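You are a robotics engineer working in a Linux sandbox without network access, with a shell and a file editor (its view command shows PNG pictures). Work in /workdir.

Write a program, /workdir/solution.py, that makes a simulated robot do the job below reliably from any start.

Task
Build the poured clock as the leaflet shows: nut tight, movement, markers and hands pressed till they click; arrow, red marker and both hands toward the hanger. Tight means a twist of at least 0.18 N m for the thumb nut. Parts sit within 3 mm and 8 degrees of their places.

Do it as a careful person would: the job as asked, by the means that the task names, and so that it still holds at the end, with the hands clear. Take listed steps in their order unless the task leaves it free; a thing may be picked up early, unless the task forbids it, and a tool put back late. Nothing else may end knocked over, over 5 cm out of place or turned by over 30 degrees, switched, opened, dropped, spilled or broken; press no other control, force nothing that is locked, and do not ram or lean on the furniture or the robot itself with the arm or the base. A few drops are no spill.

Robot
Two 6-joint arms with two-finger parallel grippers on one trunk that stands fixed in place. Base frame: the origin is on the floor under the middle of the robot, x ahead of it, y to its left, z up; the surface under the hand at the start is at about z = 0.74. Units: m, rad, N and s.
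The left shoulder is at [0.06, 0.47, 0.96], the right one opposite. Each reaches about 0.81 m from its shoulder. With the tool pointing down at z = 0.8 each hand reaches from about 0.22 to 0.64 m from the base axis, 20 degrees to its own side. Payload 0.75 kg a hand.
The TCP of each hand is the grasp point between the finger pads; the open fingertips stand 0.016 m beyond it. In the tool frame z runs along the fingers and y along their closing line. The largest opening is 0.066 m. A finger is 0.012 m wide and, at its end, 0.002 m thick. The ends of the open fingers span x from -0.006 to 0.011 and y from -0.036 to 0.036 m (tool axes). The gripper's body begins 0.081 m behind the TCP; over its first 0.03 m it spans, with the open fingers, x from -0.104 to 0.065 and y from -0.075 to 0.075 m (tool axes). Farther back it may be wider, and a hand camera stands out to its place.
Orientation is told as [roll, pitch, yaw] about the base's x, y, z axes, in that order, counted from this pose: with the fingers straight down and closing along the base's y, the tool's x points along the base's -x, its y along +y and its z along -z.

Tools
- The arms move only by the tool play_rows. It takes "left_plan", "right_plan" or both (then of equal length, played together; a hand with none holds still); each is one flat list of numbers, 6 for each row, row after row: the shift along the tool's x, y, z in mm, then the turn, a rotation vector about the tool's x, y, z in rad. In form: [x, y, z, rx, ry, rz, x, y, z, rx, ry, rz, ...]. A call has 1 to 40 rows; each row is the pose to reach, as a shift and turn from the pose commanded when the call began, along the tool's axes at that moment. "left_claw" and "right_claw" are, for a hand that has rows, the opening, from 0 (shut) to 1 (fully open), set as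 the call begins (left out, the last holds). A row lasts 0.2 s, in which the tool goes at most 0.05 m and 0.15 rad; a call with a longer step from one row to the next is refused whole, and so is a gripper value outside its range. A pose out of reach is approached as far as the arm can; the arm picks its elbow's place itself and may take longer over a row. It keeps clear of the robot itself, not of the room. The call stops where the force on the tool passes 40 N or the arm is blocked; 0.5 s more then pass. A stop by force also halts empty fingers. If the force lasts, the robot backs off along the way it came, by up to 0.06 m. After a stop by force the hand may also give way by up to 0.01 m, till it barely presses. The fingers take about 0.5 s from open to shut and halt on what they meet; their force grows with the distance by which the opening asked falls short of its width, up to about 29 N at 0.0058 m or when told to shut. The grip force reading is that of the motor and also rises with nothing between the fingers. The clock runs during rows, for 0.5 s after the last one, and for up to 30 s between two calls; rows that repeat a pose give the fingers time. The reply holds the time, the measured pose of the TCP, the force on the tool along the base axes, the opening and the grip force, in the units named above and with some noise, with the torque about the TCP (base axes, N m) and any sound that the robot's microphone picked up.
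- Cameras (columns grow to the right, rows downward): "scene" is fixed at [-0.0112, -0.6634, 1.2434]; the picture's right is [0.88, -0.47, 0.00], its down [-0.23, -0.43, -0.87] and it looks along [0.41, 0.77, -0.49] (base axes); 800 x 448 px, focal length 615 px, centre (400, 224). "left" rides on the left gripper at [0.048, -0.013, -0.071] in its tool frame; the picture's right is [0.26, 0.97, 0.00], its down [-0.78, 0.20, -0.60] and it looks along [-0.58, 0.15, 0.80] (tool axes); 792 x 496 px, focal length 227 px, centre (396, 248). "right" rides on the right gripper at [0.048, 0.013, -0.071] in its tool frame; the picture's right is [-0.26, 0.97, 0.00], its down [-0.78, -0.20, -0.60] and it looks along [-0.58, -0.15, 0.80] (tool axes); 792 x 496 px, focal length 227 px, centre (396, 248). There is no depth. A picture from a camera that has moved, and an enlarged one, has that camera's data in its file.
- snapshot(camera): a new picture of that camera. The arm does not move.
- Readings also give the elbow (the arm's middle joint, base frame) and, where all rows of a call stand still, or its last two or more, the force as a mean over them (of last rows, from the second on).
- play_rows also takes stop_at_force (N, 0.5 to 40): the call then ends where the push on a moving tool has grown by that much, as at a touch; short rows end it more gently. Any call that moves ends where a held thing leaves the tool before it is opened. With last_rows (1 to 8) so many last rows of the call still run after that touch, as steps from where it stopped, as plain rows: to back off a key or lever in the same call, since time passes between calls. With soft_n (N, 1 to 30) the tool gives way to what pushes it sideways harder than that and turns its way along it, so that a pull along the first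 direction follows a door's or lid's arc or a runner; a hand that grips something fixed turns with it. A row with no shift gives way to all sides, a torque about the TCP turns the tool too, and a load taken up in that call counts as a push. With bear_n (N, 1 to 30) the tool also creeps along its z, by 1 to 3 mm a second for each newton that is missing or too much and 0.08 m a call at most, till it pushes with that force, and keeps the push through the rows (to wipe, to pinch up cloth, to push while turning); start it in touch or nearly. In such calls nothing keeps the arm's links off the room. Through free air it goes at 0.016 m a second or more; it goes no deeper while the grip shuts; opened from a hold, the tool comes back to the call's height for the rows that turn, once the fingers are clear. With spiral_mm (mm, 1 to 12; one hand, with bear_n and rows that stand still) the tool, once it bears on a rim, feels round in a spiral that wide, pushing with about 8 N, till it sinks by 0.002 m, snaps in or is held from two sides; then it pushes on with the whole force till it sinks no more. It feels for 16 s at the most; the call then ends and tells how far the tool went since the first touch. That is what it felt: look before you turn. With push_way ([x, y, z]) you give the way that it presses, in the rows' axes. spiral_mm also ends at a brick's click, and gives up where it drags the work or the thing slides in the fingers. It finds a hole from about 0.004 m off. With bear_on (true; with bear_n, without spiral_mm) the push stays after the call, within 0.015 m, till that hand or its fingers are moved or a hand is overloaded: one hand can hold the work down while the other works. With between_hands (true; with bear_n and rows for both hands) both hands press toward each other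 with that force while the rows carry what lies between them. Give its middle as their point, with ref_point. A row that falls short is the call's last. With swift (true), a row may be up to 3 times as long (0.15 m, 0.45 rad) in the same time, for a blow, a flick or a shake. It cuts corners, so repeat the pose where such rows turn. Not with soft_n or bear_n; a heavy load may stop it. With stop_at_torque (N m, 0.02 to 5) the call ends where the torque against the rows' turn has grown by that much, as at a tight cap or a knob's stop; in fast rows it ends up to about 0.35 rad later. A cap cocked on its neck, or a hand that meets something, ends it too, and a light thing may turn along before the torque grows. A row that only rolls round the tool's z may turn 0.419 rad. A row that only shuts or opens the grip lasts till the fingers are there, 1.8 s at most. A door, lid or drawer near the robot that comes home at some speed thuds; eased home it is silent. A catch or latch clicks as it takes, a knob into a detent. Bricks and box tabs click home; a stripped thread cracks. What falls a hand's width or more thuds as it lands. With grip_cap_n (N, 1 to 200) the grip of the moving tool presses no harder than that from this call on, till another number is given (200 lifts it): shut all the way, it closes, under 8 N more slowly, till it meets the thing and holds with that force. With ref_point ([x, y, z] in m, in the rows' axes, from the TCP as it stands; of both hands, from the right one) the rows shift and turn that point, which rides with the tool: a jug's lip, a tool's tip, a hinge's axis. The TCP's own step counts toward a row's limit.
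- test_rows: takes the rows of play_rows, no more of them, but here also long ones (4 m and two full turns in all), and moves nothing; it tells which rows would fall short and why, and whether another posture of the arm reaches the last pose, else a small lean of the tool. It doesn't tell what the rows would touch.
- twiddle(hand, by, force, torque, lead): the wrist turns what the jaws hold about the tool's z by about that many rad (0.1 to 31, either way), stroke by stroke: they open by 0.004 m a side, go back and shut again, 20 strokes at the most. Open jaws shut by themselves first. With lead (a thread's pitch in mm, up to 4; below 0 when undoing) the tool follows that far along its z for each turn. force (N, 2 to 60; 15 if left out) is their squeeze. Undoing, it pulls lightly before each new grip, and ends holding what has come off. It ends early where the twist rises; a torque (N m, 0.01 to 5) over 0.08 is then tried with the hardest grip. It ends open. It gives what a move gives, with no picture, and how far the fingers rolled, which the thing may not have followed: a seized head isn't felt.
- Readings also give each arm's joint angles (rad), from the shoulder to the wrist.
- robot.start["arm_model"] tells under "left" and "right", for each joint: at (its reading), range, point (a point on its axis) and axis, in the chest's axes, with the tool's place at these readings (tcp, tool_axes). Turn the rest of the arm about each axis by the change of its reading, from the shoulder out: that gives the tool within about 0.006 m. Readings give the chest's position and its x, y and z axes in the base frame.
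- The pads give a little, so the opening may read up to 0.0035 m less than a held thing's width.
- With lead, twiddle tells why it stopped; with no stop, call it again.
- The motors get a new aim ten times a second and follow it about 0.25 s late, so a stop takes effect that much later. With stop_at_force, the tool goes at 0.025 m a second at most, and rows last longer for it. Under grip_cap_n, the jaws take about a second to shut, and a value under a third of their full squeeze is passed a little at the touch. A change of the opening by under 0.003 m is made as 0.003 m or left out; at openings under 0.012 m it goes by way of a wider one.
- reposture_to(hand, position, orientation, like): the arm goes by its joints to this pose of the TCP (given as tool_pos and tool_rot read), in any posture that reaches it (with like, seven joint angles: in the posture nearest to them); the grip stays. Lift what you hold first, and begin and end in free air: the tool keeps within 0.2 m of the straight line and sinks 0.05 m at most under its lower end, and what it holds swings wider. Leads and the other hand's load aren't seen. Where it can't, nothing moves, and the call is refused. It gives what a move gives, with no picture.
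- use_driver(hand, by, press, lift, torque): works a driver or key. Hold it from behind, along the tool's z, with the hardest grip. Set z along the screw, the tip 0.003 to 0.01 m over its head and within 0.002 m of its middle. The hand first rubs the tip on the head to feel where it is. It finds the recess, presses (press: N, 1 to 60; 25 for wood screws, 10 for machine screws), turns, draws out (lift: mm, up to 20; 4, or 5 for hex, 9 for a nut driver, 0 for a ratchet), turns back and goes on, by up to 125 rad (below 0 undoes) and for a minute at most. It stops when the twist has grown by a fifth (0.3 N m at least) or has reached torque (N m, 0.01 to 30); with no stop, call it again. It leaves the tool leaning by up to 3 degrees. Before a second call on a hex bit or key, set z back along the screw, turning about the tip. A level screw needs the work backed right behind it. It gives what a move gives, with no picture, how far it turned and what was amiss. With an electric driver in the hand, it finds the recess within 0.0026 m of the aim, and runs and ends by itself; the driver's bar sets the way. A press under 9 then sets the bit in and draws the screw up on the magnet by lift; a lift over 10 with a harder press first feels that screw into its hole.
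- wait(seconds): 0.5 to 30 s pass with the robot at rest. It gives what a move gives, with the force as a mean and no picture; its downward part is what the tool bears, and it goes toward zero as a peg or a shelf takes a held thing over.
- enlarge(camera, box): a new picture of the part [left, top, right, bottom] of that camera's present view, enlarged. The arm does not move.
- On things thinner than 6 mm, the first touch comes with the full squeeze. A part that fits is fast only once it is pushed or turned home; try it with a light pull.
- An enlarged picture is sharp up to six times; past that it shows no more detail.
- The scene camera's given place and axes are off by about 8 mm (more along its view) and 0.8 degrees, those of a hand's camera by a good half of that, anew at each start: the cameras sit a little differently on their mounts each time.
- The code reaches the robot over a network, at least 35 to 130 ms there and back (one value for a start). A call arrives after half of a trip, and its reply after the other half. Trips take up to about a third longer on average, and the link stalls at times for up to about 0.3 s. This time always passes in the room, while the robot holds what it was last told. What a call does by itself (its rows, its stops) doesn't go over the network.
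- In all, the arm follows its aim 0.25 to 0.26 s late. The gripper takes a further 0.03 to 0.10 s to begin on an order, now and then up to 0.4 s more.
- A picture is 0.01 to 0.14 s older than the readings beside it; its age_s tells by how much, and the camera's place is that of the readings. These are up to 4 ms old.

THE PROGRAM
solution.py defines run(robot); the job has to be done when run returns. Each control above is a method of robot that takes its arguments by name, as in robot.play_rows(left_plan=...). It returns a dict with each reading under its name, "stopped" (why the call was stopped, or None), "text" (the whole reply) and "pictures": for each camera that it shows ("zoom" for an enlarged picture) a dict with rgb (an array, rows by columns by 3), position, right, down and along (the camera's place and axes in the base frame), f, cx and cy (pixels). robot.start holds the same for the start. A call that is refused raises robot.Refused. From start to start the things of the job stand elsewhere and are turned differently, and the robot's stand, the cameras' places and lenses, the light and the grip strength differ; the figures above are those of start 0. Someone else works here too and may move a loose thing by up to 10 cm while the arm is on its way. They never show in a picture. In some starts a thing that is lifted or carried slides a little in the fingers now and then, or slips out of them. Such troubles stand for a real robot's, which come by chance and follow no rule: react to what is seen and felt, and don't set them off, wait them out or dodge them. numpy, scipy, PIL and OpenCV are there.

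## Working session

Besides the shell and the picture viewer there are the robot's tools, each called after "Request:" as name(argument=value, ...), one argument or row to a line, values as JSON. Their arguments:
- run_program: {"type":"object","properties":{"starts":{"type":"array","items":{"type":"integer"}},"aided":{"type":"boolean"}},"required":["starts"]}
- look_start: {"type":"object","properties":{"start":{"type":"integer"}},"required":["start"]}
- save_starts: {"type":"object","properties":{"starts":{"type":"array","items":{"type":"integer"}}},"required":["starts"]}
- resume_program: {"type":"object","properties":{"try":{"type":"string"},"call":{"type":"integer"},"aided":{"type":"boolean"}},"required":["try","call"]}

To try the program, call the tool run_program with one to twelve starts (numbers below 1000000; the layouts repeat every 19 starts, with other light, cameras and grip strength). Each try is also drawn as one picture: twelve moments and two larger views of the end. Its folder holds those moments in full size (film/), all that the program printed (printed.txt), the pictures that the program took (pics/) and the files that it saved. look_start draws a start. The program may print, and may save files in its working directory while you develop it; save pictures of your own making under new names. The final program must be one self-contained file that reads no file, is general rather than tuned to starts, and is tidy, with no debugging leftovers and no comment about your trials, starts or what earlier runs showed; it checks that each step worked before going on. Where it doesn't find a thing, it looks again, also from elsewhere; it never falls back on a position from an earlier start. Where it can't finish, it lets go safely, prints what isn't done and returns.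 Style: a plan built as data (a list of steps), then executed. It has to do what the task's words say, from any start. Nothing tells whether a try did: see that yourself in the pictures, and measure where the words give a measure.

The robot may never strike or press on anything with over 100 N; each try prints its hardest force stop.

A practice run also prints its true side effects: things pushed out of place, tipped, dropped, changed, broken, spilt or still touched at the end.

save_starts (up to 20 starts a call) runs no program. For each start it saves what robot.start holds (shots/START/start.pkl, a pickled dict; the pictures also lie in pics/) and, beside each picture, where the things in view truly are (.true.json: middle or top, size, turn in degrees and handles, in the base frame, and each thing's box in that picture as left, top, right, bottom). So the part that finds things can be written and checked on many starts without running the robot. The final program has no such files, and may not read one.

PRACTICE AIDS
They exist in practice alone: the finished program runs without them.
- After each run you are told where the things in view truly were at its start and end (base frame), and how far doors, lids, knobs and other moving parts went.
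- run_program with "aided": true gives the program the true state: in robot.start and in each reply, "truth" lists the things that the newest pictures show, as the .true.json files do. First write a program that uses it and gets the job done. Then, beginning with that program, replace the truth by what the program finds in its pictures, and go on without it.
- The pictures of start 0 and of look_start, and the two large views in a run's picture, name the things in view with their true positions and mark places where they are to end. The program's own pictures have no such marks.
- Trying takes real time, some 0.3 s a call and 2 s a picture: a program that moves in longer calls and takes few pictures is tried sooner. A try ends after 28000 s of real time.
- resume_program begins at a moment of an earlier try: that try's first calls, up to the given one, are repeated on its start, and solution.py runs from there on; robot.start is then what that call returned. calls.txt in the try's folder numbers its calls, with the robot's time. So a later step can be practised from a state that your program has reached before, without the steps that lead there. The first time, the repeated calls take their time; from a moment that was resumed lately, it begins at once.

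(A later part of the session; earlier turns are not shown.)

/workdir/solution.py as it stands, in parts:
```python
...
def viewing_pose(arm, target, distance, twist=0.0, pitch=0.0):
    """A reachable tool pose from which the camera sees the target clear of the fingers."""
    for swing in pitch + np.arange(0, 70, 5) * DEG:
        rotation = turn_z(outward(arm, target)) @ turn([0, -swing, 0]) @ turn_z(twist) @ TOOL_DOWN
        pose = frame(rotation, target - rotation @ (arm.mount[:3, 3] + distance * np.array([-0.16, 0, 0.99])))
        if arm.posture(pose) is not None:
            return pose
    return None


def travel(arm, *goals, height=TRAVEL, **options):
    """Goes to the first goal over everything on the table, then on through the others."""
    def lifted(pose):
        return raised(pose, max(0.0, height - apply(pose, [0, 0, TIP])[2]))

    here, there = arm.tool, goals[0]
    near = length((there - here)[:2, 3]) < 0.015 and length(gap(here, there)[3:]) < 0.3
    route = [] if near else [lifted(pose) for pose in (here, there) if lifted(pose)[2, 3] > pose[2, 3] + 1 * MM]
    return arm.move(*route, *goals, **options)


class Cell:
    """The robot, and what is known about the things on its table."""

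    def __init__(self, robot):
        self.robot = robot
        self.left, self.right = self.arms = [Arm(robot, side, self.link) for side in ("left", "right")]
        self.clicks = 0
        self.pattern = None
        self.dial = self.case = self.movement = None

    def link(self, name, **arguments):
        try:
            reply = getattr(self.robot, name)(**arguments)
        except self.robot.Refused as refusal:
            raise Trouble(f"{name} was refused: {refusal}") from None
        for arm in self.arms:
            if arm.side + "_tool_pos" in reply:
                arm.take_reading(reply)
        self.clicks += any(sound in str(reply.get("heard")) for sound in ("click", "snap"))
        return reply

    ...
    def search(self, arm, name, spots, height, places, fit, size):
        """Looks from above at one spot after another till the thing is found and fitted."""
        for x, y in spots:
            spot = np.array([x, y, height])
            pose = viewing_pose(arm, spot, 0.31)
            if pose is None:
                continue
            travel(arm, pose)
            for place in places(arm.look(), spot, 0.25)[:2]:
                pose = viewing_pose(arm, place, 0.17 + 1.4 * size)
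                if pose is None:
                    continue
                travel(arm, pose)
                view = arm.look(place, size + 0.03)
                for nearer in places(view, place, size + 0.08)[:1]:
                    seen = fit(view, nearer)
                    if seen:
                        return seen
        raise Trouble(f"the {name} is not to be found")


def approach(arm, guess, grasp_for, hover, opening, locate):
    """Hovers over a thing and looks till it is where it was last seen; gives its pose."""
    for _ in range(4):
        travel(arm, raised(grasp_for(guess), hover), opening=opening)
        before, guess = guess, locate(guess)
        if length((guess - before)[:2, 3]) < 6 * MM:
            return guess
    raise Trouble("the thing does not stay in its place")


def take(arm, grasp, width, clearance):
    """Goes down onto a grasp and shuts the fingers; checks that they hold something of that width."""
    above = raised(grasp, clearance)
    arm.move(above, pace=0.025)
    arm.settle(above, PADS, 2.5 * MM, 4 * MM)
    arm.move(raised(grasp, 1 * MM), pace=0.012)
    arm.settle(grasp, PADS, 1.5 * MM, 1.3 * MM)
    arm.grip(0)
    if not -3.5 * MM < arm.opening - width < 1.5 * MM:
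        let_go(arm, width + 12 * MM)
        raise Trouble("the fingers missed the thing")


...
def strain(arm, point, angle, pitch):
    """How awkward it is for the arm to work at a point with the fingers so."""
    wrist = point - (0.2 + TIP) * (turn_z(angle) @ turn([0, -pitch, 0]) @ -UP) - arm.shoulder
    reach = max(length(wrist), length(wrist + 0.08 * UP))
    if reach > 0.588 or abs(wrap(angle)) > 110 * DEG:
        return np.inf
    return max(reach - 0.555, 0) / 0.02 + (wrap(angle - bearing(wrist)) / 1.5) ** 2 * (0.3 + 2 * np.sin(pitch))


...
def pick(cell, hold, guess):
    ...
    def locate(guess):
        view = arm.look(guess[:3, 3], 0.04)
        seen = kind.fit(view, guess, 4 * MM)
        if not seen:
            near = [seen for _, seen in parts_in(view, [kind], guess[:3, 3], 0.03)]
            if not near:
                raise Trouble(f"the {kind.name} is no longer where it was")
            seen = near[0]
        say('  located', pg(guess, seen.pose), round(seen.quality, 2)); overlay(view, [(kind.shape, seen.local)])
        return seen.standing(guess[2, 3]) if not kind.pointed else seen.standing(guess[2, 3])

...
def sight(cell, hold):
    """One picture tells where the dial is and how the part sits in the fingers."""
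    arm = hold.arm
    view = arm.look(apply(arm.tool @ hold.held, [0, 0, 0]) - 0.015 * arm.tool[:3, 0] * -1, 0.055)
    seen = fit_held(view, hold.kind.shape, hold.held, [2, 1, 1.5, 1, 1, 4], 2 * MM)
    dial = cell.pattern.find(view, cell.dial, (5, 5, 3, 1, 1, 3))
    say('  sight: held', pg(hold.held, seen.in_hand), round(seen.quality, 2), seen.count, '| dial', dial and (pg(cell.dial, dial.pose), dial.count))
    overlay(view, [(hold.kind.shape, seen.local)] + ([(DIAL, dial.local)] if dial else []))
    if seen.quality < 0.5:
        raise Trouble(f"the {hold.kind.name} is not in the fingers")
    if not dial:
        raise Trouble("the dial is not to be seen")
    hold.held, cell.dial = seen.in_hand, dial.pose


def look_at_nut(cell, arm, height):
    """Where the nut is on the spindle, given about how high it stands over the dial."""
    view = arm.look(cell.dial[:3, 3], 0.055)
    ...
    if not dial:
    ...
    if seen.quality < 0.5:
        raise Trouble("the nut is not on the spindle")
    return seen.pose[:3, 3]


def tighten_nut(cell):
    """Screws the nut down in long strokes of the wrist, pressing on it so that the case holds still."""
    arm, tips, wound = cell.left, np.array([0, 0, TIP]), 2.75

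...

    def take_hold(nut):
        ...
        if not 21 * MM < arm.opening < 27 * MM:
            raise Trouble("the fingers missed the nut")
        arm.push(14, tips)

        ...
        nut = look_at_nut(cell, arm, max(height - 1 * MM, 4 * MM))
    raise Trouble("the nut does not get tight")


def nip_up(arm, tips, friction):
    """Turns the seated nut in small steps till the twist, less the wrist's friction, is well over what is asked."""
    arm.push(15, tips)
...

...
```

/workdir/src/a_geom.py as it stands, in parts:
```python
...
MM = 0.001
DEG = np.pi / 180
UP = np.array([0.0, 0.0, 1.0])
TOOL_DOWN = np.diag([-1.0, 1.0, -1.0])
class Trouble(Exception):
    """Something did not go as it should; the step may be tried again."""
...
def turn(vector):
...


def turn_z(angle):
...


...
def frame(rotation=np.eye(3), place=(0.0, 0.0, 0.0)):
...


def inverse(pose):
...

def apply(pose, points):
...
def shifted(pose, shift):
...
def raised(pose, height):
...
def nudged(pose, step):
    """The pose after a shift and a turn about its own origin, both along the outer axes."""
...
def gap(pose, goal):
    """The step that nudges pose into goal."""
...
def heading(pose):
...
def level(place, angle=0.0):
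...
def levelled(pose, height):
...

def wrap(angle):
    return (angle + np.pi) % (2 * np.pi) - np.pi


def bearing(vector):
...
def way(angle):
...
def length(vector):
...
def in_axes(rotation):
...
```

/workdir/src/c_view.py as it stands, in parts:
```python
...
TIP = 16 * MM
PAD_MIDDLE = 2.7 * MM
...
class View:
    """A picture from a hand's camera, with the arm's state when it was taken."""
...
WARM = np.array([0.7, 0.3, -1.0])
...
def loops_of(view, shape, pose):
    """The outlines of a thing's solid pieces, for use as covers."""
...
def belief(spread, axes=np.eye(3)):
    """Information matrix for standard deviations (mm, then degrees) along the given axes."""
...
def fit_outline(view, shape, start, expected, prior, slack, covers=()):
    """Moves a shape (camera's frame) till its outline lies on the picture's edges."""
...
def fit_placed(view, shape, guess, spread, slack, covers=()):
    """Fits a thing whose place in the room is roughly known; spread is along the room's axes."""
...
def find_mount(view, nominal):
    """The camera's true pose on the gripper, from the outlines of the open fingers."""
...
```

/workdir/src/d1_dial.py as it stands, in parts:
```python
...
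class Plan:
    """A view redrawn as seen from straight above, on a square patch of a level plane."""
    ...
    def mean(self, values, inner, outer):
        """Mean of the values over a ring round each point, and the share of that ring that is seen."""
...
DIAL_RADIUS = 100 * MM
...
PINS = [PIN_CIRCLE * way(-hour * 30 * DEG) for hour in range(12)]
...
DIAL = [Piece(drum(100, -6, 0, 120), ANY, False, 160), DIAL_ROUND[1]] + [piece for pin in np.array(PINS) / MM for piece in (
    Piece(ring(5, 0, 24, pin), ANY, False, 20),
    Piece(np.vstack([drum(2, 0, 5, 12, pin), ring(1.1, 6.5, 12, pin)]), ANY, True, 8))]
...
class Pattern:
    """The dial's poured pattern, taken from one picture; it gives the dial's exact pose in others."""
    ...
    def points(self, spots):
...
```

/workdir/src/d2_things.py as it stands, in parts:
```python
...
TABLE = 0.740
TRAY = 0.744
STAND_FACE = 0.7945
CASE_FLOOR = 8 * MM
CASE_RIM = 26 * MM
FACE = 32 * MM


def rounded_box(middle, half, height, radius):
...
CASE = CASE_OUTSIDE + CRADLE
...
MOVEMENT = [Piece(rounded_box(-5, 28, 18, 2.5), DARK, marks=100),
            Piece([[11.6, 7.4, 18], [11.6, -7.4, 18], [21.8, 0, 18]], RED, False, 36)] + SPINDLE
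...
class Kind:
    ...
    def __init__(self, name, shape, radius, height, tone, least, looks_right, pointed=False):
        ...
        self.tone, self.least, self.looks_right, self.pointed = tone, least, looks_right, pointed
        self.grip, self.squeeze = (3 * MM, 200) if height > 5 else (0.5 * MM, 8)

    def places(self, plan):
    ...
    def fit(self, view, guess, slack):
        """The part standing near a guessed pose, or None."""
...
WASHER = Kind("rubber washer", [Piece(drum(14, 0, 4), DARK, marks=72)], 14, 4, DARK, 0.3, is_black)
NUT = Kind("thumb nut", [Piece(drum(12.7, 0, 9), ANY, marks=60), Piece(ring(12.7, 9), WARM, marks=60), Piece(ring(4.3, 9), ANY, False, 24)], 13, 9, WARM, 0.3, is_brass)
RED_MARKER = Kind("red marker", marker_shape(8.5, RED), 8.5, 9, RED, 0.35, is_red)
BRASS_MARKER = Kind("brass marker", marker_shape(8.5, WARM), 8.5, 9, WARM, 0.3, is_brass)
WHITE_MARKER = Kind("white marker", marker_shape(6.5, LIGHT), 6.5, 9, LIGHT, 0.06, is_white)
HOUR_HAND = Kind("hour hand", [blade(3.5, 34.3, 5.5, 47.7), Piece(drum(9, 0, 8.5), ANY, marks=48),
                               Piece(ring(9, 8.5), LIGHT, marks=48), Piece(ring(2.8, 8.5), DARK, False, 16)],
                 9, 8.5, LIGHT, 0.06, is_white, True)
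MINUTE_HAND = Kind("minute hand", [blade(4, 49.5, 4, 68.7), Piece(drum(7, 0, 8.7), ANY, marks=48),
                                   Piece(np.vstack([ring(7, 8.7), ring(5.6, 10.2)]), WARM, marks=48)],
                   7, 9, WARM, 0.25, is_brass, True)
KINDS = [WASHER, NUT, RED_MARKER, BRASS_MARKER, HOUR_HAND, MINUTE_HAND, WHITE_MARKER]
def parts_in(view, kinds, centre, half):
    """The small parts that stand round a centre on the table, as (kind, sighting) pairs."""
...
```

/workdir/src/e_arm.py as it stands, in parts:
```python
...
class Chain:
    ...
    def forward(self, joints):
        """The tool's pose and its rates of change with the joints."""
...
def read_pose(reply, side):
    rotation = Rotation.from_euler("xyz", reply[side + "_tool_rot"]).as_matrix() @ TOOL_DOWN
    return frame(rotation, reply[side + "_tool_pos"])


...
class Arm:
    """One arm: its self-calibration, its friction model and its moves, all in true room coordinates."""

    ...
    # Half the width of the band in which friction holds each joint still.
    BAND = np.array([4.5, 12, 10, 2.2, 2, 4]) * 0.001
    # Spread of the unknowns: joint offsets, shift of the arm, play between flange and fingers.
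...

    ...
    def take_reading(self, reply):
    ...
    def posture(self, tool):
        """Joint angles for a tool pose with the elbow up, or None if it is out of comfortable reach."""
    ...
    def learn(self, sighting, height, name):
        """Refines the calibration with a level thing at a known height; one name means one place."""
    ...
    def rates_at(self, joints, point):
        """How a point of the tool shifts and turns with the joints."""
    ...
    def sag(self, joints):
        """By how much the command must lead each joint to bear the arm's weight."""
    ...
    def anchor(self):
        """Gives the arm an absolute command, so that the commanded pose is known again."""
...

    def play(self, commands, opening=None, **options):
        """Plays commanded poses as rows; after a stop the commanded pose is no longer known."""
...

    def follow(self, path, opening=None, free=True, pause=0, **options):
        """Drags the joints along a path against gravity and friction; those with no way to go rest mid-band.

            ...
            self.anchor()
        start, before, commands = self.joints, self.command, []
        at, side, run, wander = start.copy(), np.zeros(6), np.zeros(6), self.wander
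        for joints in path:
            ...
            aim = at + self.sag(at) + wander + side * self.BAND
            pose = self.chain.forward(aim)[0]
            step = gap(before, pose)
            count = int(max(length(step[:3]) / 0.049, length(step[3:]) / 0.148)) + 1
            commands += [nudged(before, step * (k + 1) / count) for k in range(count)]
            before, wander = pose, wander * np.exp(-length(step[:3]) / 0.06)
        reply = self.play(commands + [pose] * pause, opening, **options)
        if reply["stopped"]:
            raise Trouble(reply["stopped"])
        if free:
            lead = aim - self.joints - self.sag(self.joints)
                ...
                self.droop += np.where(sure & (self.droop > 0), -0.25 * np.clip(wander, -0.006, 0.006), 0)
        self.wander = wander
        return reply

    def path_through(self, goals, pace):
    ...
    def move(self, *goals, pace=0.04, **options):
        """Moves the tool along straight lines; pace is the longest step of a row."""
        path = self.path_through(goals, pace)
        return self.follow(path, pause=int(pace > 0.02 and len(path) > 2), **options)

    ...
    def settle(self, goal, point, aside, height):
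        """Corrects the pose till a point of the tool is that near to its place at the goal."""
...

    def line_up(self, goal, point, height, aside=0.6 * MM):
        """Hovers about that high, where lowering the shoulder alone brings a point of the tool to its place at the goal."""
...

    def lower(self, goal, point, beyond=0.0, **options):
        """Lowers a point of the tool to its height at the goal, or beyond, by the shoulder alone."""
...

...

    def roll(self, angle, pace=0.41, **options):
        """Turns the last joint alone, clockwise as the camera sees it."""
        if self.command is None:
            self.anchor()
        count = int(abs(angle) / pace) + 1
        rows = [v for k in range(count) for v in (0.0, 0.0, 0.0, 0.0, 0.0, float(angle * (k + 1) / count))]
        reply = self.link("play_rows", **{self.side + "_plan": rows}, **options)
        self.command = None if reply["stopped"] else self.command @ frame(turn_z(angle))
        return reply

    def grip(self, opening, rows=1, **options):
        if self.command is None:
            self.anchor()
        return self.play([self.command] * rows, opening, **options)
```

View /workdir/pics/m.png

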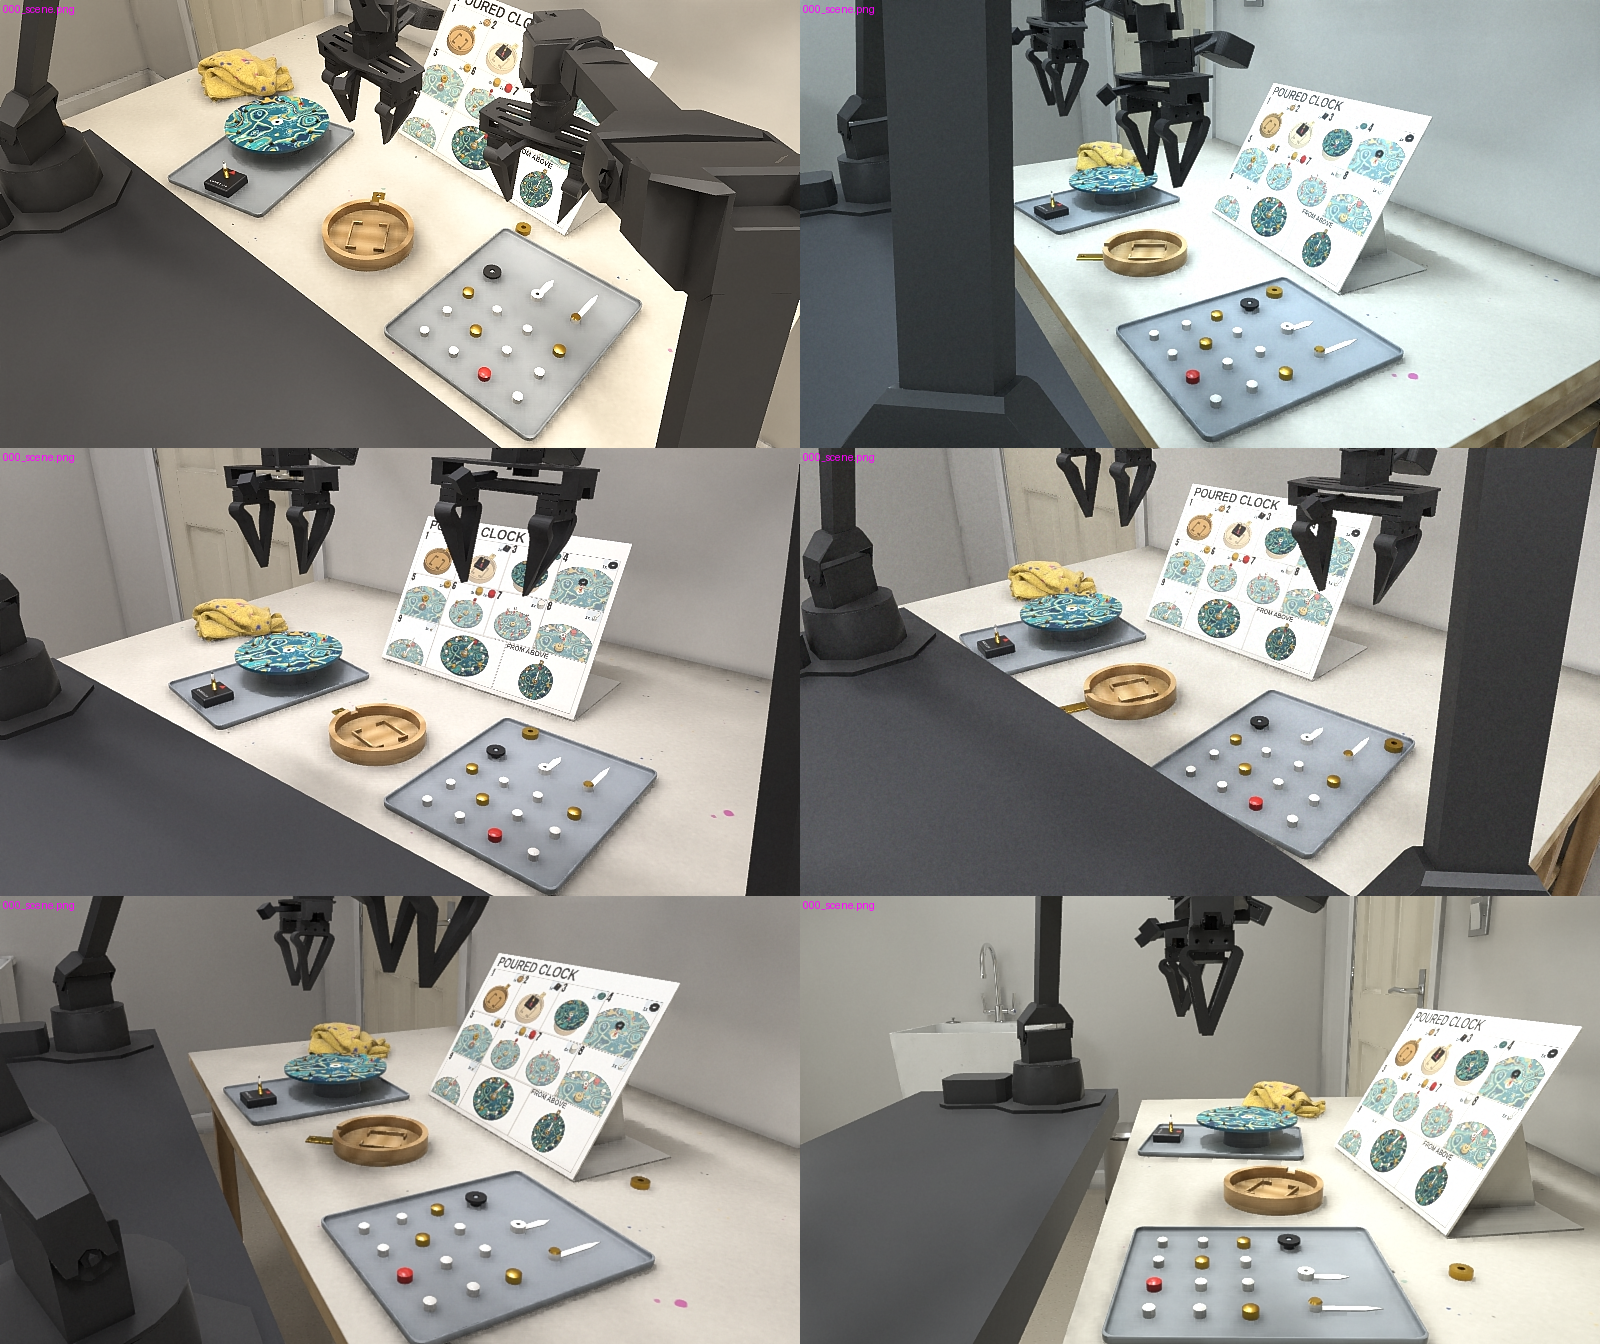

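```bash
cd /workdir && cp -r src src_v1 && python3 - <<'E'
import re
p='src/e_arm.py'; s=open(p).read()
old=s[s.index('    def play(self, commands'):s.index('    def follow(')]
new='''    def play(self, poses, opening=None, **options):
        """Plays commanded poses as rows; after a stop the commanded pose is no longer known."""
        commands = [self.command]
        for pose in poses:
            before, step = commands[-1], gap(commands[-1], pose)
            count = int(max(length(step[:3]) / 0.049, length(step[3:]) / 0.148)) + 1
            commands += [nudged(before, step * (k + 1) / count) for k in range(count)]
        for first in range(1, len(commands), 40):
            steps = [in_axes(self.command[:3, :3].T) @ gap(self.command, pose) for pose in commands[first:first + 40]]
            arguments = {self.side + "_plan": (steps / np.repeat([MM, 1], 3)).ravel().tolist(), **options}
            if opening is not None:
                arguments[self.side + "_claw"] = float(np.clip(opening / self.FULL_OPENING, 0, 1))
            reply = self.link("play_rows", **arguments)
            self.command = commands[first:first + 40][-1]
            if reply["stopped"]:
                self.command = None
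                raise Trouble(reply["stopped"])

'''
s=s.replace(old,new)
s=s.replace('''        start, before, commands = self.joints, self.command, []
''','''        start, commands = self.joints, [self.command]
''')
s=s.replace('''            pose = self.chain.forward(aim)[0]
            step = gap(before, pose)
            count = int(max(length(step[:3]) / 0.049, length(step[3:]) / 0.148)) + 1
            commands += [nudged(before, step * (k + 1) / count) for k in range(count)]
            before, wander = pose, wander * np.exp(-length(step[:3]) / 0.06)
        reply = self.play(commands + [pose] * pause, opening, **options)
        if reply["stopped"]:
            raise Trouble(reply["stopped"])
''','''            commands.append(self.chain.forward(aim)[0])
            wander = wander * np.exp(-length(gap(*commands[-2:])[:3]) / 0.06)
        self.play(commands[1:] + commands[-1:] * pause, opening)
''')
s=s.replace("def follow(self, path, opening=None, free=True, pause=0, **options):","def follow(self, path, opening=None, free=True, pause=0):")
s=s.replace('''        self.wander = wander
        return reply
''','''        self.wander = wander
''')
s=s.replace("        return self.follow(path, pause=","        self.follow(path, pause=")
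old=s[s.index('    def lower('):s.index('    def roll(')]
new='''    def lower(self, goal, point, beyond):
        """Lowers a point of the tool to beyond its height at the goal, by the shoulder alone."""
        drop = apply(goal, point)[2] - beyond - apply(self.tool, point)[2]
        step = np.eye(6)[1] * drop / self.rates_at(self.joints, point)[2, 1]
        self.follow([self.joints + step / 2, self.joints + step], free=False)

    def push(self, point, *forces, opening=None):
        """Bears straight down with a point of the tool, with one force after another; the last one stays."""
        if self.command is None:
            self.anchor()
        rest = self.joints + self.sag(self.joints) + self.wander
        bends = np.outer(forces, -self.rates_at(self.joints, point)[2] / self.STIFFNESS)
        bends[:, 1] += self.BAND[1] * np.tanh(bends[:, 1] / 0.004)
        self.play([self.chain.forward(rest + bend)[0] for bend in bends], opening)

'''
s=s.replace(old,new)
old=s[s.index('    def roll('):]
new='''    def roll(self, angle, pace=0.41, **options):
        """Turns the last joint alone, clockwise as the camera sees it; tells whether it was stopped."""
        if self.command is None:
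            self.anchor()
        count = int(abs(angle) / pace) + 1
        rows = [v for k in range(count) for v in (0.0, 0.0, 0.0, 0.0, 0.0, float(angle * (k + 1) / count))]
        stopped = bool(self.link("play_rows", **{self.side + "_plan": rows}, **options)["stopped"])
        self.command = None if stopped else self.command @ frame(turn_z(angle))
        return stopped

    def grip(self, opening, **options):
        if self.command is None:
            self.anchor()
        self.play([self.command], opening, **options)
'''
s=s.replace(old,new)
s=s.replace("BAND = np.array([4.5, 12, 10, 2.2, 2, 4])","BAND = np.array([4.5, 13, 10, 2.2, 2, 4])")
s=s.replace("def line_up(self, goal, point, height, aside=0.6 * MM):","def line_up(self, goal, point, height, aside):")
open(p,'w').write(s)

p='src/d2_things.py'; s=open(p).read()
s=s.replace('''        self.grip, self.squeeze = (3 * MM, 200) if height > 5 else (0.5 * MM, 8)
''','''        self.grip, self.squeeze = (3 * MM, FULL_GRIP) if height > 5 else (0.5 * MM, 8)
''')
s=s.replace("FACE = 32 * MM\n","FACE = 32 * MM\nFULL_GRIP = 200\n")
open(p,'w').write(s)
E
cat > src/f_cell.py <<'E'


# ---------------------------------------------------------------- the work cell

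TRAVEL = 0.845
CARRY = 0.817
PADS = np.array([PAD_MIDDLE, 0, TIP])
TIPS = np.array([0, 0, TIP])


def hand_pose(point, angle, pitch=0.0, lean=0.0):
    """Tool pose with the middle of the pads' ends at a point.

    The camera looks toward angle; pitch swings the fingers that way and lean rolls them to its left."""
    rotation = turn_z(angle) @ turn([0, -pitch, 0]) @ turn([lean, 0, 0]) @ TOOL_DOWN
    return frame(rotation, point - rotation @ PADS)


def outward(arm, point):
    return bearing(point - arm.shoulder)


def viewing_pose(arm, target, distance, twist=0.0, pitch=0.0):
    """A reachable tool pose from which the camera sees the target clear of the fingers."""
    for swing in pitch + np.arange(0, 70, 5) * DEG:
        rotation = turn_z(outward(arm, target)) @ turn([0, -swing, 0]) @ turn_z(twist) @ TOOL_DOWN
        pose = frame(rotation, target - rotation @ (arm.mount[:3, 3] + distance * np.array([-0.16, 0, 0.99])))
        if arm.posture(pose) is not None:
            return pose
    raise Trouble(f"the {arm.side} arm cannot look there")


def travel(arm, *goals, height=TRAVEL, **options):
    """Goes to the first goal over everything on the table, then on through the others."""
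    def lifted(pose):
        return raised(pose, max(0.0, height - apply(pose, TIPS)[2]))

    here, there = arm.tool, goals[0]
    near = length((there - here)[:2, 3]) < 0.015 and length(gap(here, there)[3:]) < 0.3
    route = [] if near else [lifted(pose) for pose in (here, there) if lifted(pose)[2, 3] > pose[2, 3] + 1 * MM]
    arm.move(*route, *goals, **options)


class Load:
    """A thing in an arm's fingers, and where it was taken from."""

    def __init__(self, arm, name, shape, origin):
        self.arm, self.name, self.shape, self.origin = arm, name, shape, origin
        self.held = inverse(arm.tool) @ origin
        self.width = arm.opening

    @property
    def pose(self):
        return self.arm.tool @ self.held

    @property
    def point(self):
        return self.held[:3, 3]

    def tool_for(self, place):
        return place @ inverse(self.held)

    def height_over(self, place):
        return (self.pose[:3, 3] - place[:3, 3]) @ place[:3, 2]

    def refit(self, view):
        """Measures anew how the thing sits in the fingers."""
        camera = inverse(self.arm.mount)
        expected = camera @ self.held
        best = None
        for spread, slack in (([2, 1, 1.5, 1, 2, 4], 2 * MM), ([4, 1, 4, 2, 12, 10], 5 * MM)):
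            seen = fit_outline(view, self.shape, expected, expected, belief(spread, camera[:3, :3]), slack)
            if best is None or seen.quality > best.quality + 0.1:
                best = seen
            if best.quality > 0.7:
                break
        if best.quality < 0.45 or self.arm.opening < self.width - 3 * MM:
            raise Trouble(f"the {self.name} does not sit right in the fingers")
        self.held = best.in_hand
        return best


class Cell:
    """The robot, and what is known about the things on its table."""

    def __init__(self, robot):
        self.robot = robot
        self.left, self.right = self.arms = [Arm(robot, side, self.link) for side in ("left", "right")]
        self.clicks = 0
        self.pattern = self.load = None
        self.dial = self.case = self.tray_edge = None
        self.parts, self.spots, self.fitted = [], [], []

    def link(self, name, **arguments):
        try:
            reply = getattr(self.robot, name)(**arguments)
        except self.robot.Refused as refusal:
            raise Trouble(f"{name} was refused: {refusal}") from None
        for arm in self.arms:
            if arm.side + "_tool_pos" in reply:
                arm.take_reading(reply)
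        self.clicks += any(sound in str(reply.get("heard")) for sound in ("click", "snap"))
        return reply

    def park(self, arm):
        place = np.array([0.33, arm.shoulder[1] * 0.9, 0.95])
        if length(apply(arm.tool, TIPS) - place) > 0.03:
            travel(arm, hand_pose(place, outward(arm, place)))

    def use(self, arm):
        """Takes the other arm out of this one's way."""
        self.park(self.left if arm is self.right else self.right)
        return arm

    def search(self, arm, name, spots, height, places, fit, size):
        """Looks from above at one spot after another till the thing is found and fitted."""
        for x, y in spots:
            spot = np.array([x, y, height])
            travel(arm, viewing_pose(arm, spot, 0.31))
            for place in places(arm.look(), spot, 0.25)[:2]:
                try:
                    travel(arm, viewing_pose(arm, place, 0.17 + 1.4 * size))
                except Trouble:
                    continue
                view = arm.look(place, size + 0.03)
                for nearer in places(view, place, size + 0.08)[:1]:
                    seen = fit(view, nearer)
                    if seen:
                        return seen
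        raise Trouble(f"the {name} is not to be found")

    def let_go(self, arm, opening, rise=0.035):
        arm.grip(opening)
        self.load = None
        arm.move(raised(arm.tool, rise), pace=0.02)

    def put_down(self, place):
        load = self.load
        travel(load.arm, load.tool_for(raised(place, 15 * MM)), height=CARRY + max(0.0, apply(load.arm.tool, TIPS)[2] - load.pose[2, 3]))
        load.arm.move(load.tool_for(place), pace=0.005, free=False)
        self.let_go(load.arm, load.width + 14 * MM)

    def recover(self):
        """Puts back what is held and lifts both hands clear."""
        if self.load and self.load.arm.opening > self.load.width - 3 * MM:
            try:
                self.put_down(self.load.origin)
            except Trouble as trouble:
                print(f"the {self.load.name} could not be put back: {trouble}")
        self.load = None
        for arm in self.arms:
            low = TRAVEL - apply(arm.tool, TIPS)[2]
            if low > 0.005:
                self.let_go(arm, max(arm.opening + 10 * MM, 0.03), low)


def approach(arm, guess, grasp_for, hover, opening, locate, height=TRAVEL):
    """Hovers over a thing and looks till it is where it was last seen; gives its pose."""
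    for _ in range(4):
        travel(arm, raised(grasp_for(guess), hover), height=height, opening=opening)
        before, guess = guess, locate(guess)
        if length((guess - before)[:2, 3]) < 6 * MM:
            return guess
    raise Trouble("the thing does not stay in its place")


def take(arm, grasp, width, clearance=None, squeeze=FULL_GRIP):
    """Goes down onto a grasp and shuts the fingers; checks that they hold something of that width."""
    if clearance:
        arm.move(raised(grasp, clearance), pace=0.025)
        arm.settle(raised(grasp, clearance), PADS, 2.5 * MM, 4 * MM)
    arm.move(raised(grasp, 1 * MM), pace=0.012)
    arm.settle(grasp, PADS, 1.5 * MM, 1.2 * MM)
    arm.grip(0, grip_cap_n=squeeze)
    if not -3.5 * MM < arm.opening - width < 1.5 * MM:
        arm.grip(width + 12 * MM)
        raise Trouble("the fingers missed what they were to take")


def feel_in(load, seat, mouth):
    """Lowers the load onto a pin or socket whose mouth is that high over the seat; lifts it off again unless it sinks in."""
    arm, goal = load.arm, load.tool_for(raised(seat, mouth))
    arm.line_up(goal, load.point, 3.5 * MM, 1 * MM)
    for beyond in (5 * MM, 7 * MM):
        arm.lower(goal, load.point, beyond)
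        if load.height_over(seat) < mouth - 2.3 * MM:
            return True
    arm.lower(goal, load.point, -4 * MM)
    return False


def press_home(cell, look, mouth):
    """Feels the load into its seat, presses it till it clicks and lets go; look gives the seat's pose."""
    load, clicks = cell.load, cell.clicks
    for _ in range(9):
        if feel_in(load, look(), mouth) or cell.clicks > clicks:
            break
    else:
        raise Trouble(f"the {load.name} does not find its seat")
    for force in (20, 28, 34):
        load.arm.push(load.point, 0.3 * force, 0.65 * force, force, force, 0.5 * force, 0)
        if cell.clicks > clicks:
            return cell.let_go(load.arm, load.width + 14 * MM)
    raise Trouble(f"the {load.name} does not click home")
E
cat > src/g_steps.py <<'E'


# ---------------------------------------------------------------- the case, the movement and the dial

def find_cameras(cell):
    """Measures where each camera sits on its gripper."""
    for arm in cell.arms:
        arm.mount = find_mount(View(cell.robot.start["pictures"][arm.side], arm), arm.nominal_mount)[0]


def calibrate(cell, arm, height, views):
    """Learns an arm's errors from views of the dial, each given by distance, twist and pitch."""
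    for view in views:
        travel(arm, viewing_pose(arm, cell.dial[:3, 3], *view))
        seen = cell.pattern.find(arm.look(cell.dial[:3, 3], 1.3 * DIAL_RADIUS), cell.dial, (20, 20, 15, 6, 6, 20))
        if not seen:
            arm.sightings.clear()
            raise Trouble("the dial is not to be seen")
        arm.learn(seen, height, "dial")
        cell.dial = levelled(seen.pose, height)


def find_dial(cell):
    spots = [(0.45, 0.40), (0.45, 0.22), (0.42, 0.55), (0.45, 0.0)]
    return cell.search(cell.use(cell.left), "dial", spots, STAND_FACE, dial_places, fit_dial, DIAL_RADIUS)


def study_dial(cell):
    """Learns the dial's pattern, and from it the left arm's errors."""
    seen = find_dial(cell)
    cell.pattern = Pattern(seen)
    cell.left.learn(seen, STAND_FACE, "dial")
    cell.dial = levelled(seen.pose, STAND_FACE)
    calibrate(cell, cell.left, STAND_FACE, [(0.17, 0, 0), (0.17, 1.6, 0), (0.17, -1.6, 0), (0.2, 0, 0.5)])


def locator(arm, name, places, fit, height, size):
    """A function that finds a thing again from where the arm stands."""
    def locate(guess):
        for window in ((guess[:3, 3], size), ()):
            view = arm.look(*window)
            for place in places(view, guess[:3, 3], size + 0.1)[:2]:
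                seen = fit(view, place)
                if seen:
                    return levelled(seen.pose, height)
        raise Trouble(f"the {name} is no longer where it was")
    return locate


def find_case(cell):
    spots = [(0.42, 0.10), (0.40, -0.05), (0.36, 0.25), (0.52, 0.10)]
    if cell.case is not None:
        spots.insert(0, cell.case[:2, 3])
    cell.case = levelled(cell.search(cell.left, "case", spots, TABLE, case_places, fit_case, 0.11).pose, TABLE)


def free_lane(cell):
    """The edges (y) of the bare strip of table between the trays."""
    arm, y = cell.left, cell.case[1, 3]
    spot = np.array([0.37, y, TRAY])
    travel(arm, viewing_pose(arm, spot, 0.33, -outward(arm, spot)))
    plan = Plan(arm.look(), spot, 0.33, 3 * MM)
    warmth = plan.colours @ WARM
    round_case = plan.valid & (np.abs(length(plan.points - cell.case[:3, 3]) - 0.1) < 0.012)
    band = plan.valid & (np.abs(plan.points[..., 0] - spot[0]) < 0.08)
    blocked = plan.points[(band & (warmth < np.median(warmth[round_case]) - 0.07)).sum(1) > 12, 0, 1]
    return max(blocked[blocked < y], default=y - 0.15), min(blocked[blocked > y], default=y + 0.15)


def place_case(cell):
    """Slides the case to where both arms reach it, with its hanger away from the robot."""
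    arm = cell.use(cell.left)
    find_case(cell)
    cell.tray_edge, left_edge = free_lane(cell)
    middle = np.array([0.345, (cell.tray_edge + left_edge) / 2, TABLE])
    goal = level([0.33, min(max(cell.tray_edge + 0.105, -0.02), middle[1]), TABLE], 25 * DEG)

    def route(case, spot):
        """The hand's poses while it takes the case by its wall at a spot and moves it."""
        grasp = hand_pose(0.0705 * way(spot[0]) + 0.012 * UP, spot[0] + spot[1])
        swing = wrap(heading(goal) - heading(case))
        stations = [level(middle, heading(case) + swing * share) for share in np.linspace(0, 1, int(abs(swing) / 0.3) + 2)]
        return [pose @ grasp for pose in (case, *stations, goal)]

    def effort(spot):
        postures = [arm.posture(pose) for pose in route(cell.case, spot)]
        if any(joints is None for joints in postures):
            return np.inf
        rolls = np.array([joints[5] for joints in postures])
        return np.abs(rolls).max() + 10 * np.abs(np.diff(rolls)).max() - 4 * min(joints[2] for joints in postures)

    spot = min(((hour * 30 * DEG, side * np.pi / 2) for hour in range(1, 12) for side in (1, -1)), key=effort)
    locate = locator(arm, "case", case_places, fit_case, TABLE, 0.12)
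    cell.case = approach(arm, cell.case, lambda pose: route(pose, spot)[0], 0.08, 0.035, locate)
    if effort(spot) == np.inf:
        raise Trouble("the case is out of the hand's reach")
    grasp, *stations = route(cell.case, spot)
    take(arm, grasp, 9 * MM, 0.025)
    arm.move(*[raised(pose, 1.5 * MM) for pose in stations], pace=0.02, free=False)
    cell.let_go(arm, 0.035)
    travel(arm, viewing_pose(arm, goal[:3, 3], 0.25))
    cell.case = locate(goal)
    if length(gap(cell.case, goal)[:2]) > 0.02 or abs(gap(cell.case, goal)[5]) > 15 * DEG:
        raise Trouble("the case did not come along")


def insert_movement(cell):
    arm = cell.use(cell.left)

    def grasp_for(pose):
        return hand_pose(apply(pose, [-5 * MM, 0, 9 * MM]), heading(pose))

    def look():
        view = arm.look()
        covers = loops_of(view, MOVEMENT, cell.load.refit(view).local)
        case = fit_placed(view, CASE, cell.case, [5, 5, 1, 0.3, 0.3, 3], 4 * MM, covers)
        if case.quality < 0.5:
            find_case(cell)
            travel(arm, cell.load.tool_for(raised(cell.case, 0.033)))
        else:
            cell.case = levelled(case.pose, TABLE)
        return raised(cell.case, CASE_FLOOR)

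    x, y = cell.dial[:2, 3]
    spots = [(x - 0.16, y), (x - 0.16, y - 0.15), (x - 0.16, y + 0.15), (0.4, 0.1)]
    pose = levelled(cell.search(arm, "movement", spots, TRAY, movement_places, fit_movement, 0.04).pose, TRAY)
    pose = approach(arm, pose, grasp_for, 0.06, arm.FULL_OPENING, locator(arm, "movement", movement_places, fit_movement, TRAY, 0.05))
    take(arm, grasp_for(pose), 56 * MM, 0.018)
    cell.load = Load(arm, "movement", MOVEMENT, pose)
    travel(arm, cell.load.tool_for(raised(cell.case, 0.033)), height=0.79)
    press_home(cell, look, 5.5 * MM)


def look_at_case(cell):
    """Checks that the movement sits in the case, and measures where both are."""
    arm = cell.use(cell.left)
    travel(arm, viewing_pose(arm, cell.case[:3, 3], 0.22))
    cell.case = locator(arm, "case", case_places, fit_case, TABLE, 0.12)(cell.case)


def mount_dial(cell):
    """Takes the dial between its rim and the nine o'clock pin and lowers it over the spindle."""
    arm = cell.use(cell.left)

    def grasp_for(pose):
        return hand_pose(apply(pose, [0, 87.7 * MM, -1.6 * MM]), heading(pose), lean=-18 * DEG)

    def find(guess, *spread):
        seen = cell.pattern.find(arm.look(), guess, *spread)
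        if not seen:
            raise Trouble("the dial is not where it should be")
        return seen

    def carry(place, **options):
        arm.move(load.tool_for(place), **options)
        load.held = find(load.pose, (5, 5, 5, 5, 5, 5)).in_hand

    look_at_case(cell)
    seat = raised(cell.case, FACE)
    cell.dial = approach(arm, cell.dial, grasp_for, 0.05, 0.04, lambda guess: level_at(find(guess).pose))
    take(arm, grasp_for(cell.dial), 26 * MM, 0.015)
    cell.load = load = Load(arm, "dial", DIAL, cell.dial)
    carry(raised(cell.dial, 0.035), pace=0.015)
    carry(raised(seat, 0.052), pace=0.03)
    for _ in range(4):
        arm.line_up(load.tool_for(raised(seat, 0.033)), load.point, 5 * MM, 1 * MM)
        carry(raised(seat, 8 * MM), pace=0.004, free=False)
        if load.height_over(seat) < 13 * MM:
            break
        carry(raised(seat, 0.04), pace=0.01)
    else:
        raise Trouble("the dial does not go over the spindle")
    carry(raised(seat, -2 * MM), pace=0.003, free=False)
    cell.let_go(arm, 0.04, 0.05)
    travel(arm, viewing_pose(arm, seat[:3, 3], 0.24))
    seen = find(seat)
    cell.dial = seen.pose


def align_arms(cell):
    """Learns the right arm's errors from the mounted dial, and makes both arms agree on where it is."""
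    arm, place = cell.use(cell.right), cell.dial[:2, 3]
    calibrate(cell, arm, TABLE + FACE, [(0.25, 0, 0), (0.17, 0, 0.5), (0.17, 1.2, 0), (0.17, -1.2, 0)])
    arm.errors[6:8] += place - cell.dial[:2, 3]
    cell.dial[:2, 3] = place
    edge = cell.tray_edge
    cell.spots = [np.array([x, edge + y, TRAY]) for x, y in
                  ((0.40, -0.11), (0.54, -0.12), (0.68, -0.12), (0.32, -0.15), (0.42, -0.28), (0.60, -0.28), (0.52, 0.05))]
E
python3 - <<'E'
p='/workdir/src/a_geom.py'; s=open(p).read()
s=s.replace('''def wrap(angle):''','''def level_at(pose):
    return levelled(pose, pose[2, 3])


def wrap(angle):''')
open(p,'w').write(s)
E
cat > src/h_parts.py <<'E'


# ---------------------------------------------------------------- finding and taking the small parts

def survey(cell, spot):
    """Looks down on a spot and notes the loose parts that stand round it."""
    arm = cell.use(cell.right)
    travel(arm, viewing_pose(arm, spot, 0.3, -0.6 * outward(arm, spot)))
    for kind, seen in parts_in(arm.look(spot, 0.14), KINDS, spot, 0.2):
        forget(cell, seen.pose)
        if length((seen.pose - cell.dial)[:2, 3]) > DIAL_RADIUS:
            cell.parts.append((kind, level_at(seen.pose)))


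def forget(cell, pose):
    cell.parts = [(kind, other) for kind, other in cell.parts if length((other - pose)[:2, 3]) > 14 * MM]


def find_part(cell, kind):
    """The pose of a loose part of that kind; if none is known, one spot after another is searched."""
    for _ in range(len(cell.spots) + 1):
        known = [pose for other, pose in cell.parts if other is kind]
        if known:
            return min(known, key=lambda pose: length((pose - cell.dial)[:2, 3]))
        cell.spots.append(cell.spots.pop(0))
        survey(cell, cell.spots[-1])
    raise Trouble(f"no {kind.name} is to be found")


def strain(arm, point, angle, pitch):
    """How awkward it is for the arm to work at a point with the fingers so."""
    wrist = point + (0.2 + TIP) * (np.cos(pitch) * UP - np.sin(pitch) * way(angle)) - arm.shoulder
    reach = max(length(wrist), length(wrist + 0.08 * UP))
    overhang = 0.104 * np.cos(pitch) - 0.097 * np.sin(pitch)
    if reach > 0.588 or abs(wrap(angle)) > 110 * DEG or overhang > max(0.62 - point[0], 0.065):
        return np.inf
    return max(reach - 0.555, 0) / 0.02 + (wrap(angle - bearing(wrist)) / 1.5) ** 2 * (0.3 + 2 * np.sin(pitch))


class Hold:
    """The easiest way for an arm to take a part from one pose to another with its fingers at a given pitch."""

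    def __init__(self, arm, pitch, kind, start, end, view):
        def at_start(angle):
            return strain(arm, start[:3, 3], angle, pitch)

        def at_end(angle):
            blind = 0.0 if view is None else max(abs(wrap(angle - view)) - 75 * DEG, 0) / (35 * DEG)
            return strain(arm, end[:3, 3], angle, pitch) + blind ** 2

        self.arm, self.pitch, self.kind = arm, pitch, kind
        angles = np.arange(-110, 111, 10) * DEG
        if kind.pointed:
            swing = wrap(heading(end) - heading(start))
            self.first = min(angles, key=lambda a: at_start(a) + at_end(a + swing) + np.sin(a - heading(start)) ** 2)
            self.last = self.first + swing
        else:
            self.last = min(angles, key=at_end)
            self.first = min(angles, key=lambda a: at_start(a) + 0.3 * abs(a - self.last))
        self.twist = self.first - heading(start) if kind.pointed else 0.0
        self.cost = at_start(self.first) + at_end(self.last) + (pitch / (22 * DEG)) ** 2

    def turned(self, pose, angle):
        """A round part counts as pointing the way the fingers do."""
        return pose if self.kind.pointed else pose @ frame(turn_z(angle - heading(pose)))

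    def at(self, place):
        return self.turned(place, self.last)

    def grasp(self, pose):
        return hand_pose(pose[:3, 3] + (self.kind.grip + 3 * MM * np.sin(self.pitch)) * UP, heading(pose) + self.twist, self.pitch)


def plan_hold(arms, kind, start, end, view=None):
    """The easiest hold of all; view is the way in which the camera had best look at the end."""
    holds = [Hold(arm, pitch, kind, start, end, view) for arm in arms for pitch in np.arange(0, 37, 4) * DEG]
    return min(holds, key=lambda hold: hold.cost)


def pick(cell, hold, guess):
    arm, kind = cell.use(hold.arm), hold.kind

    def locate(guess):
        view = arm.look(guess[:3, 3], 0.04)
        seen = kind.fit(view, guess, 4 * MM) or next((seen for _, seen in parts_in(view, [kind], guess[:3, 3], 0.03)), None)
        if not seen:
            raise Trouble(f"the {kind.name} is no longer where it was")
        return hold.turned(level_at(seen.pose), hold.first)

    forget(cell, guess)
    opening = 2 * kind.radius + 14 * MM
    pose = approach(arm, hold.turned(guess, hold.first), hold.grasp, 0.022, opening, locate, CARRY)
    cell.parts.append((kind, pose))
    take(arm, hold.grasp(pose), 2 * kind.radius, squeeze=kind.squeeze)
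    forget(cell, pose)
    cell.load = Load(arm, kind.name, kind.shape, pose)
    cell.load.held[1, 3] = 0


def fetch(cell, kind, place, hover, view=None):
    """Brings a part over a place on the dial; if neither arm reaches both ends, it changes hands on the dial's face."""
    start, end = find_part(cell, kind), cell.dial @ frame(place=place)
    hold = plan_hold(cell.arms, kind, start, end, view)
    if hold.cost > 6:
        stop = shifted(cell.dial, -0.042 * way(outward(cell.right, cell.dial[:3, 3])))
        first, second = plan_hold([cell.right], kind, start, stop), plan_hold(cell.arms, kind, stop, end, view)
        if first.cost + second.cost + 2 < hold.cost:
            pick(cell, first, start)
            cell.put_down(first.at(stop))
            hold, start = second, stop
    if hold.cost == np.inf:
        forget(cell, start)
        raise Trouble(f"the {kind.name} is out of reach")
    pick(cell, hold, start)
    travel(hold.arm, cell.load.tool_for(raised(hold.at(end), hover)), height=CARRY)

    def look():
        """One picture tells how the part sits in the fingers and where its place is."""
        view = hold.arm.look(apply(hold.arm.tool, [0.015, 0, TIP]), 0.045)
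        cell.load.refit(view)
        see_dial(cell, view)
        return hold.at(cell.dial @ frame(place=place))
    return look


def see_dial(cell, view):
    seen = cell.pattern.find(view, cell.dial, (8, 8, 3, 1, 1, 10)) or cell.pattern.find(view.arm.look(), cell.dial)
    if not seen:
        raise Trouble("the dial is not to be seen")
    cell.dial = seen.pose


# ---------------------------------------------------------------- the spindle's parts and the markers

SPINDLE_TOP = 29.5 * MM


def slip_on(cell, kind, rest):
    """Lets a ring down the spindle till it rests about that high over the dial."""
    look = fetch(cell, kind, np.zeros(3), SPINDLE_TOP + 10 * MM)
    load = cell.load
    for _ in range(5):
        seat = look()
        load.arm.line_up(load.tool_for(raised(seat, SPINDLE_TOP)), load.point, 4 * MM, 1 * MM)
        load.arm.move(load.tool_for(raised(seat, max(rest - 7 * MM, 1 * MM))), pace=0.004, free=False)
        if load.height_over(seat) < rest + 4 * MM:
            return cell.let_go(load.arm, load.width + 14 * MM)
        load.arm.move(raised(load.arm.tool, SPINDLE_TOP + 6 * MM - load.height_over(seat)), pace=0.01)
    raise Trouble(f"the {kind.name} does not go down the spindle")


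def look_at_nut(cell, arm, height):
    """Where the nut is on the spindle, given about how high it stands over the dial."""
    view = arm.look(cell.dial[:3, 3], 0.055)
    see_dial(cell, view)
    fits = [fit_placed(view, NUT.shape, raised(cell.dial, height + lift), [0.8, 0.8, 3, 1, 1, 1], 2 * MM) for lift in (0, 3 * MM, -3 * MM)]
    seen = max(fits, key=lambda fit: fit.quality)
    if seen.quality < 0.5:
        raise Trouble("the nut is not on the spindle")
    return seen.pose[:3, 3]


def tighten_nut(cell):
    """Screws the nut down in long strokes of the wrist, pressing on it so that the case holds still."""
    arm, wound = cell.use(cell.left), 2.75

    def over(nut, height=2.5 * MM):
        pose = frame(turn_z(outward(arm, nut)) @ TOOL_DOWN, nut + (height + TIP) * UP)
        joints = arm.posture(pose)
        if joints is None:
            raise Trouble("the nut is out of reach")
        return pose @ frame(turn_z(joints[5] - wound))

    travel(arm, over(cell.dial[:3, 3], 0.04), opening=0.042)
    nut = look_at_nut(cell, arm, 9 * MM)
    arm.move(over(nut, 3.5 * MM), pace=0.012, opening=0.036)
    friction = []
    for _ in range(14):
        height = nut[2] - cell.dial[2, 3]
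        near_seat = height < 5.6 * MM
        arm.settle(over(nut), TIPS, 1.3 * MM, 1.3 * MM)
        arm.grip(0, grip_cap_n=FULL_GRIP)
        if not 21 * MM < arm.opening < 27 * MM:
            raise Trouble("the fingers missed the nut")
        arm.push(TIPS, 14)
        if not arm.roll(2 * wound, 0.25 if near_seat else 0.41, stop_at_torque=0.15):
            friction += [] if near_seat else [arm.twist]
        elif near_seat and arm.joints[5] > -1.9 and nip_up(arm, np.median(friction or [0.15])):
            arm.push(TIPS, 0)
            return cell.let_go(arm, 0.036)
        arm.push(TIPS, 0, opening=0.036)
        arm.roll(arm.joints[5] - wound)
        nut = look_at_nut(cell, arm, max(height - 1 * MM, 4 * MM))
    raise Trouble("the nut does not get tight")


def nip_up(arm, friction):
    """Turns the seated nut in small steps till the twist, less the wrist's friction, is well over what is asked."""
    arm.push(TIPS, 15)
    twists, narrowest = [0.0], arm.opening
    for _ in range(9):
        arm.roll(0.1)
        twists.append(arm.twist - friction)
        narrowest = min(narrowest, arm.opening)
        slipping = arm.opening > narrowest + 0.7 * MM and max(twists) > 0.25
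        if np.mean(twists[-2:]) > 0.29 or slipping:
            return True
    return np.mean(twists[-4:]) > 0.22


def press_marker(cell, kind, hour):
    pin = PINS[hour % 12]
    press_home(cell, fetch(cell, kind, pin, 13 * MM, heading(cell.dial) + bearing(pin)), 5.5 * MM)


def press_hand(cell, kind, seat, mouth):
    press_home(cell, fetch(cell, kind, seat * UP, SPINDLE_TOP + 8 * MM - seat), mouth)
E
cat > src/z_plan.py <<'E'


# ---------------------------------------------------------------- the plan

PLAN = [
    ("find the cameras on the hands", find_cameras),
    ("study the dial", study_dial),
    ("set the case ready", place_case),
    ("press the movement into the case", insert_movement),
    ("lay the dial on the case", mount_dial),
    ("bring the arms into line", align_arms),
    ("slip on the washer", slip_on, WASHER, 0.0),
    ("slip on the thumb nut", slip_on, NUT, 11.5 * MM),
    ("tighten the thumb nut", tighten_nut),
    ("press on the red marker", press_marker, RED_MARKER, 12),
    *[(f"press on the brass marker at {hour}", press_marker, BRASS_MARKER, hour) for hour in (9, 6, 3)],
    *[(f"press on the white marker at {hour}", press_marker, WHITE_MARKER, hour) for hour in (10, 8, 11, 7, 1, 5, 2, 4)],
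    ("press on the hour hand", press_hand, HOUR_HAND, 14.5 * MM, 9 * MM),
    ("press on the minute hand", press_hand, MINUTE_HAND, 23.6 * MM, 6 * MM),
]
TRIES = 4


def carry_out(cell, name, action, *arguments):
    for _ in range(TRIES):
        try:
            action(cell, *arguments)
            return True
        except Trouble as trouble:
            print(f"{name}: {trouble}")
        try:
            cell.recover()
        except Trouble as trouble:
            print(f"{name}: {trouble}")
    return False


def run(robot):
    cell = Cell(robot)
    for number, step in enumerate(PLAN):
        if not carry_out(cell, *step):
            print("Not done:", "; ".join(name for name, *_ in PLAN[number:]))
            break
    else:
        print("The clock is built.")
    for arm in cell.arms:
        carry_out(cell, "take the hands away", Cell.park, arm)
E
```

```text
(no output)
```

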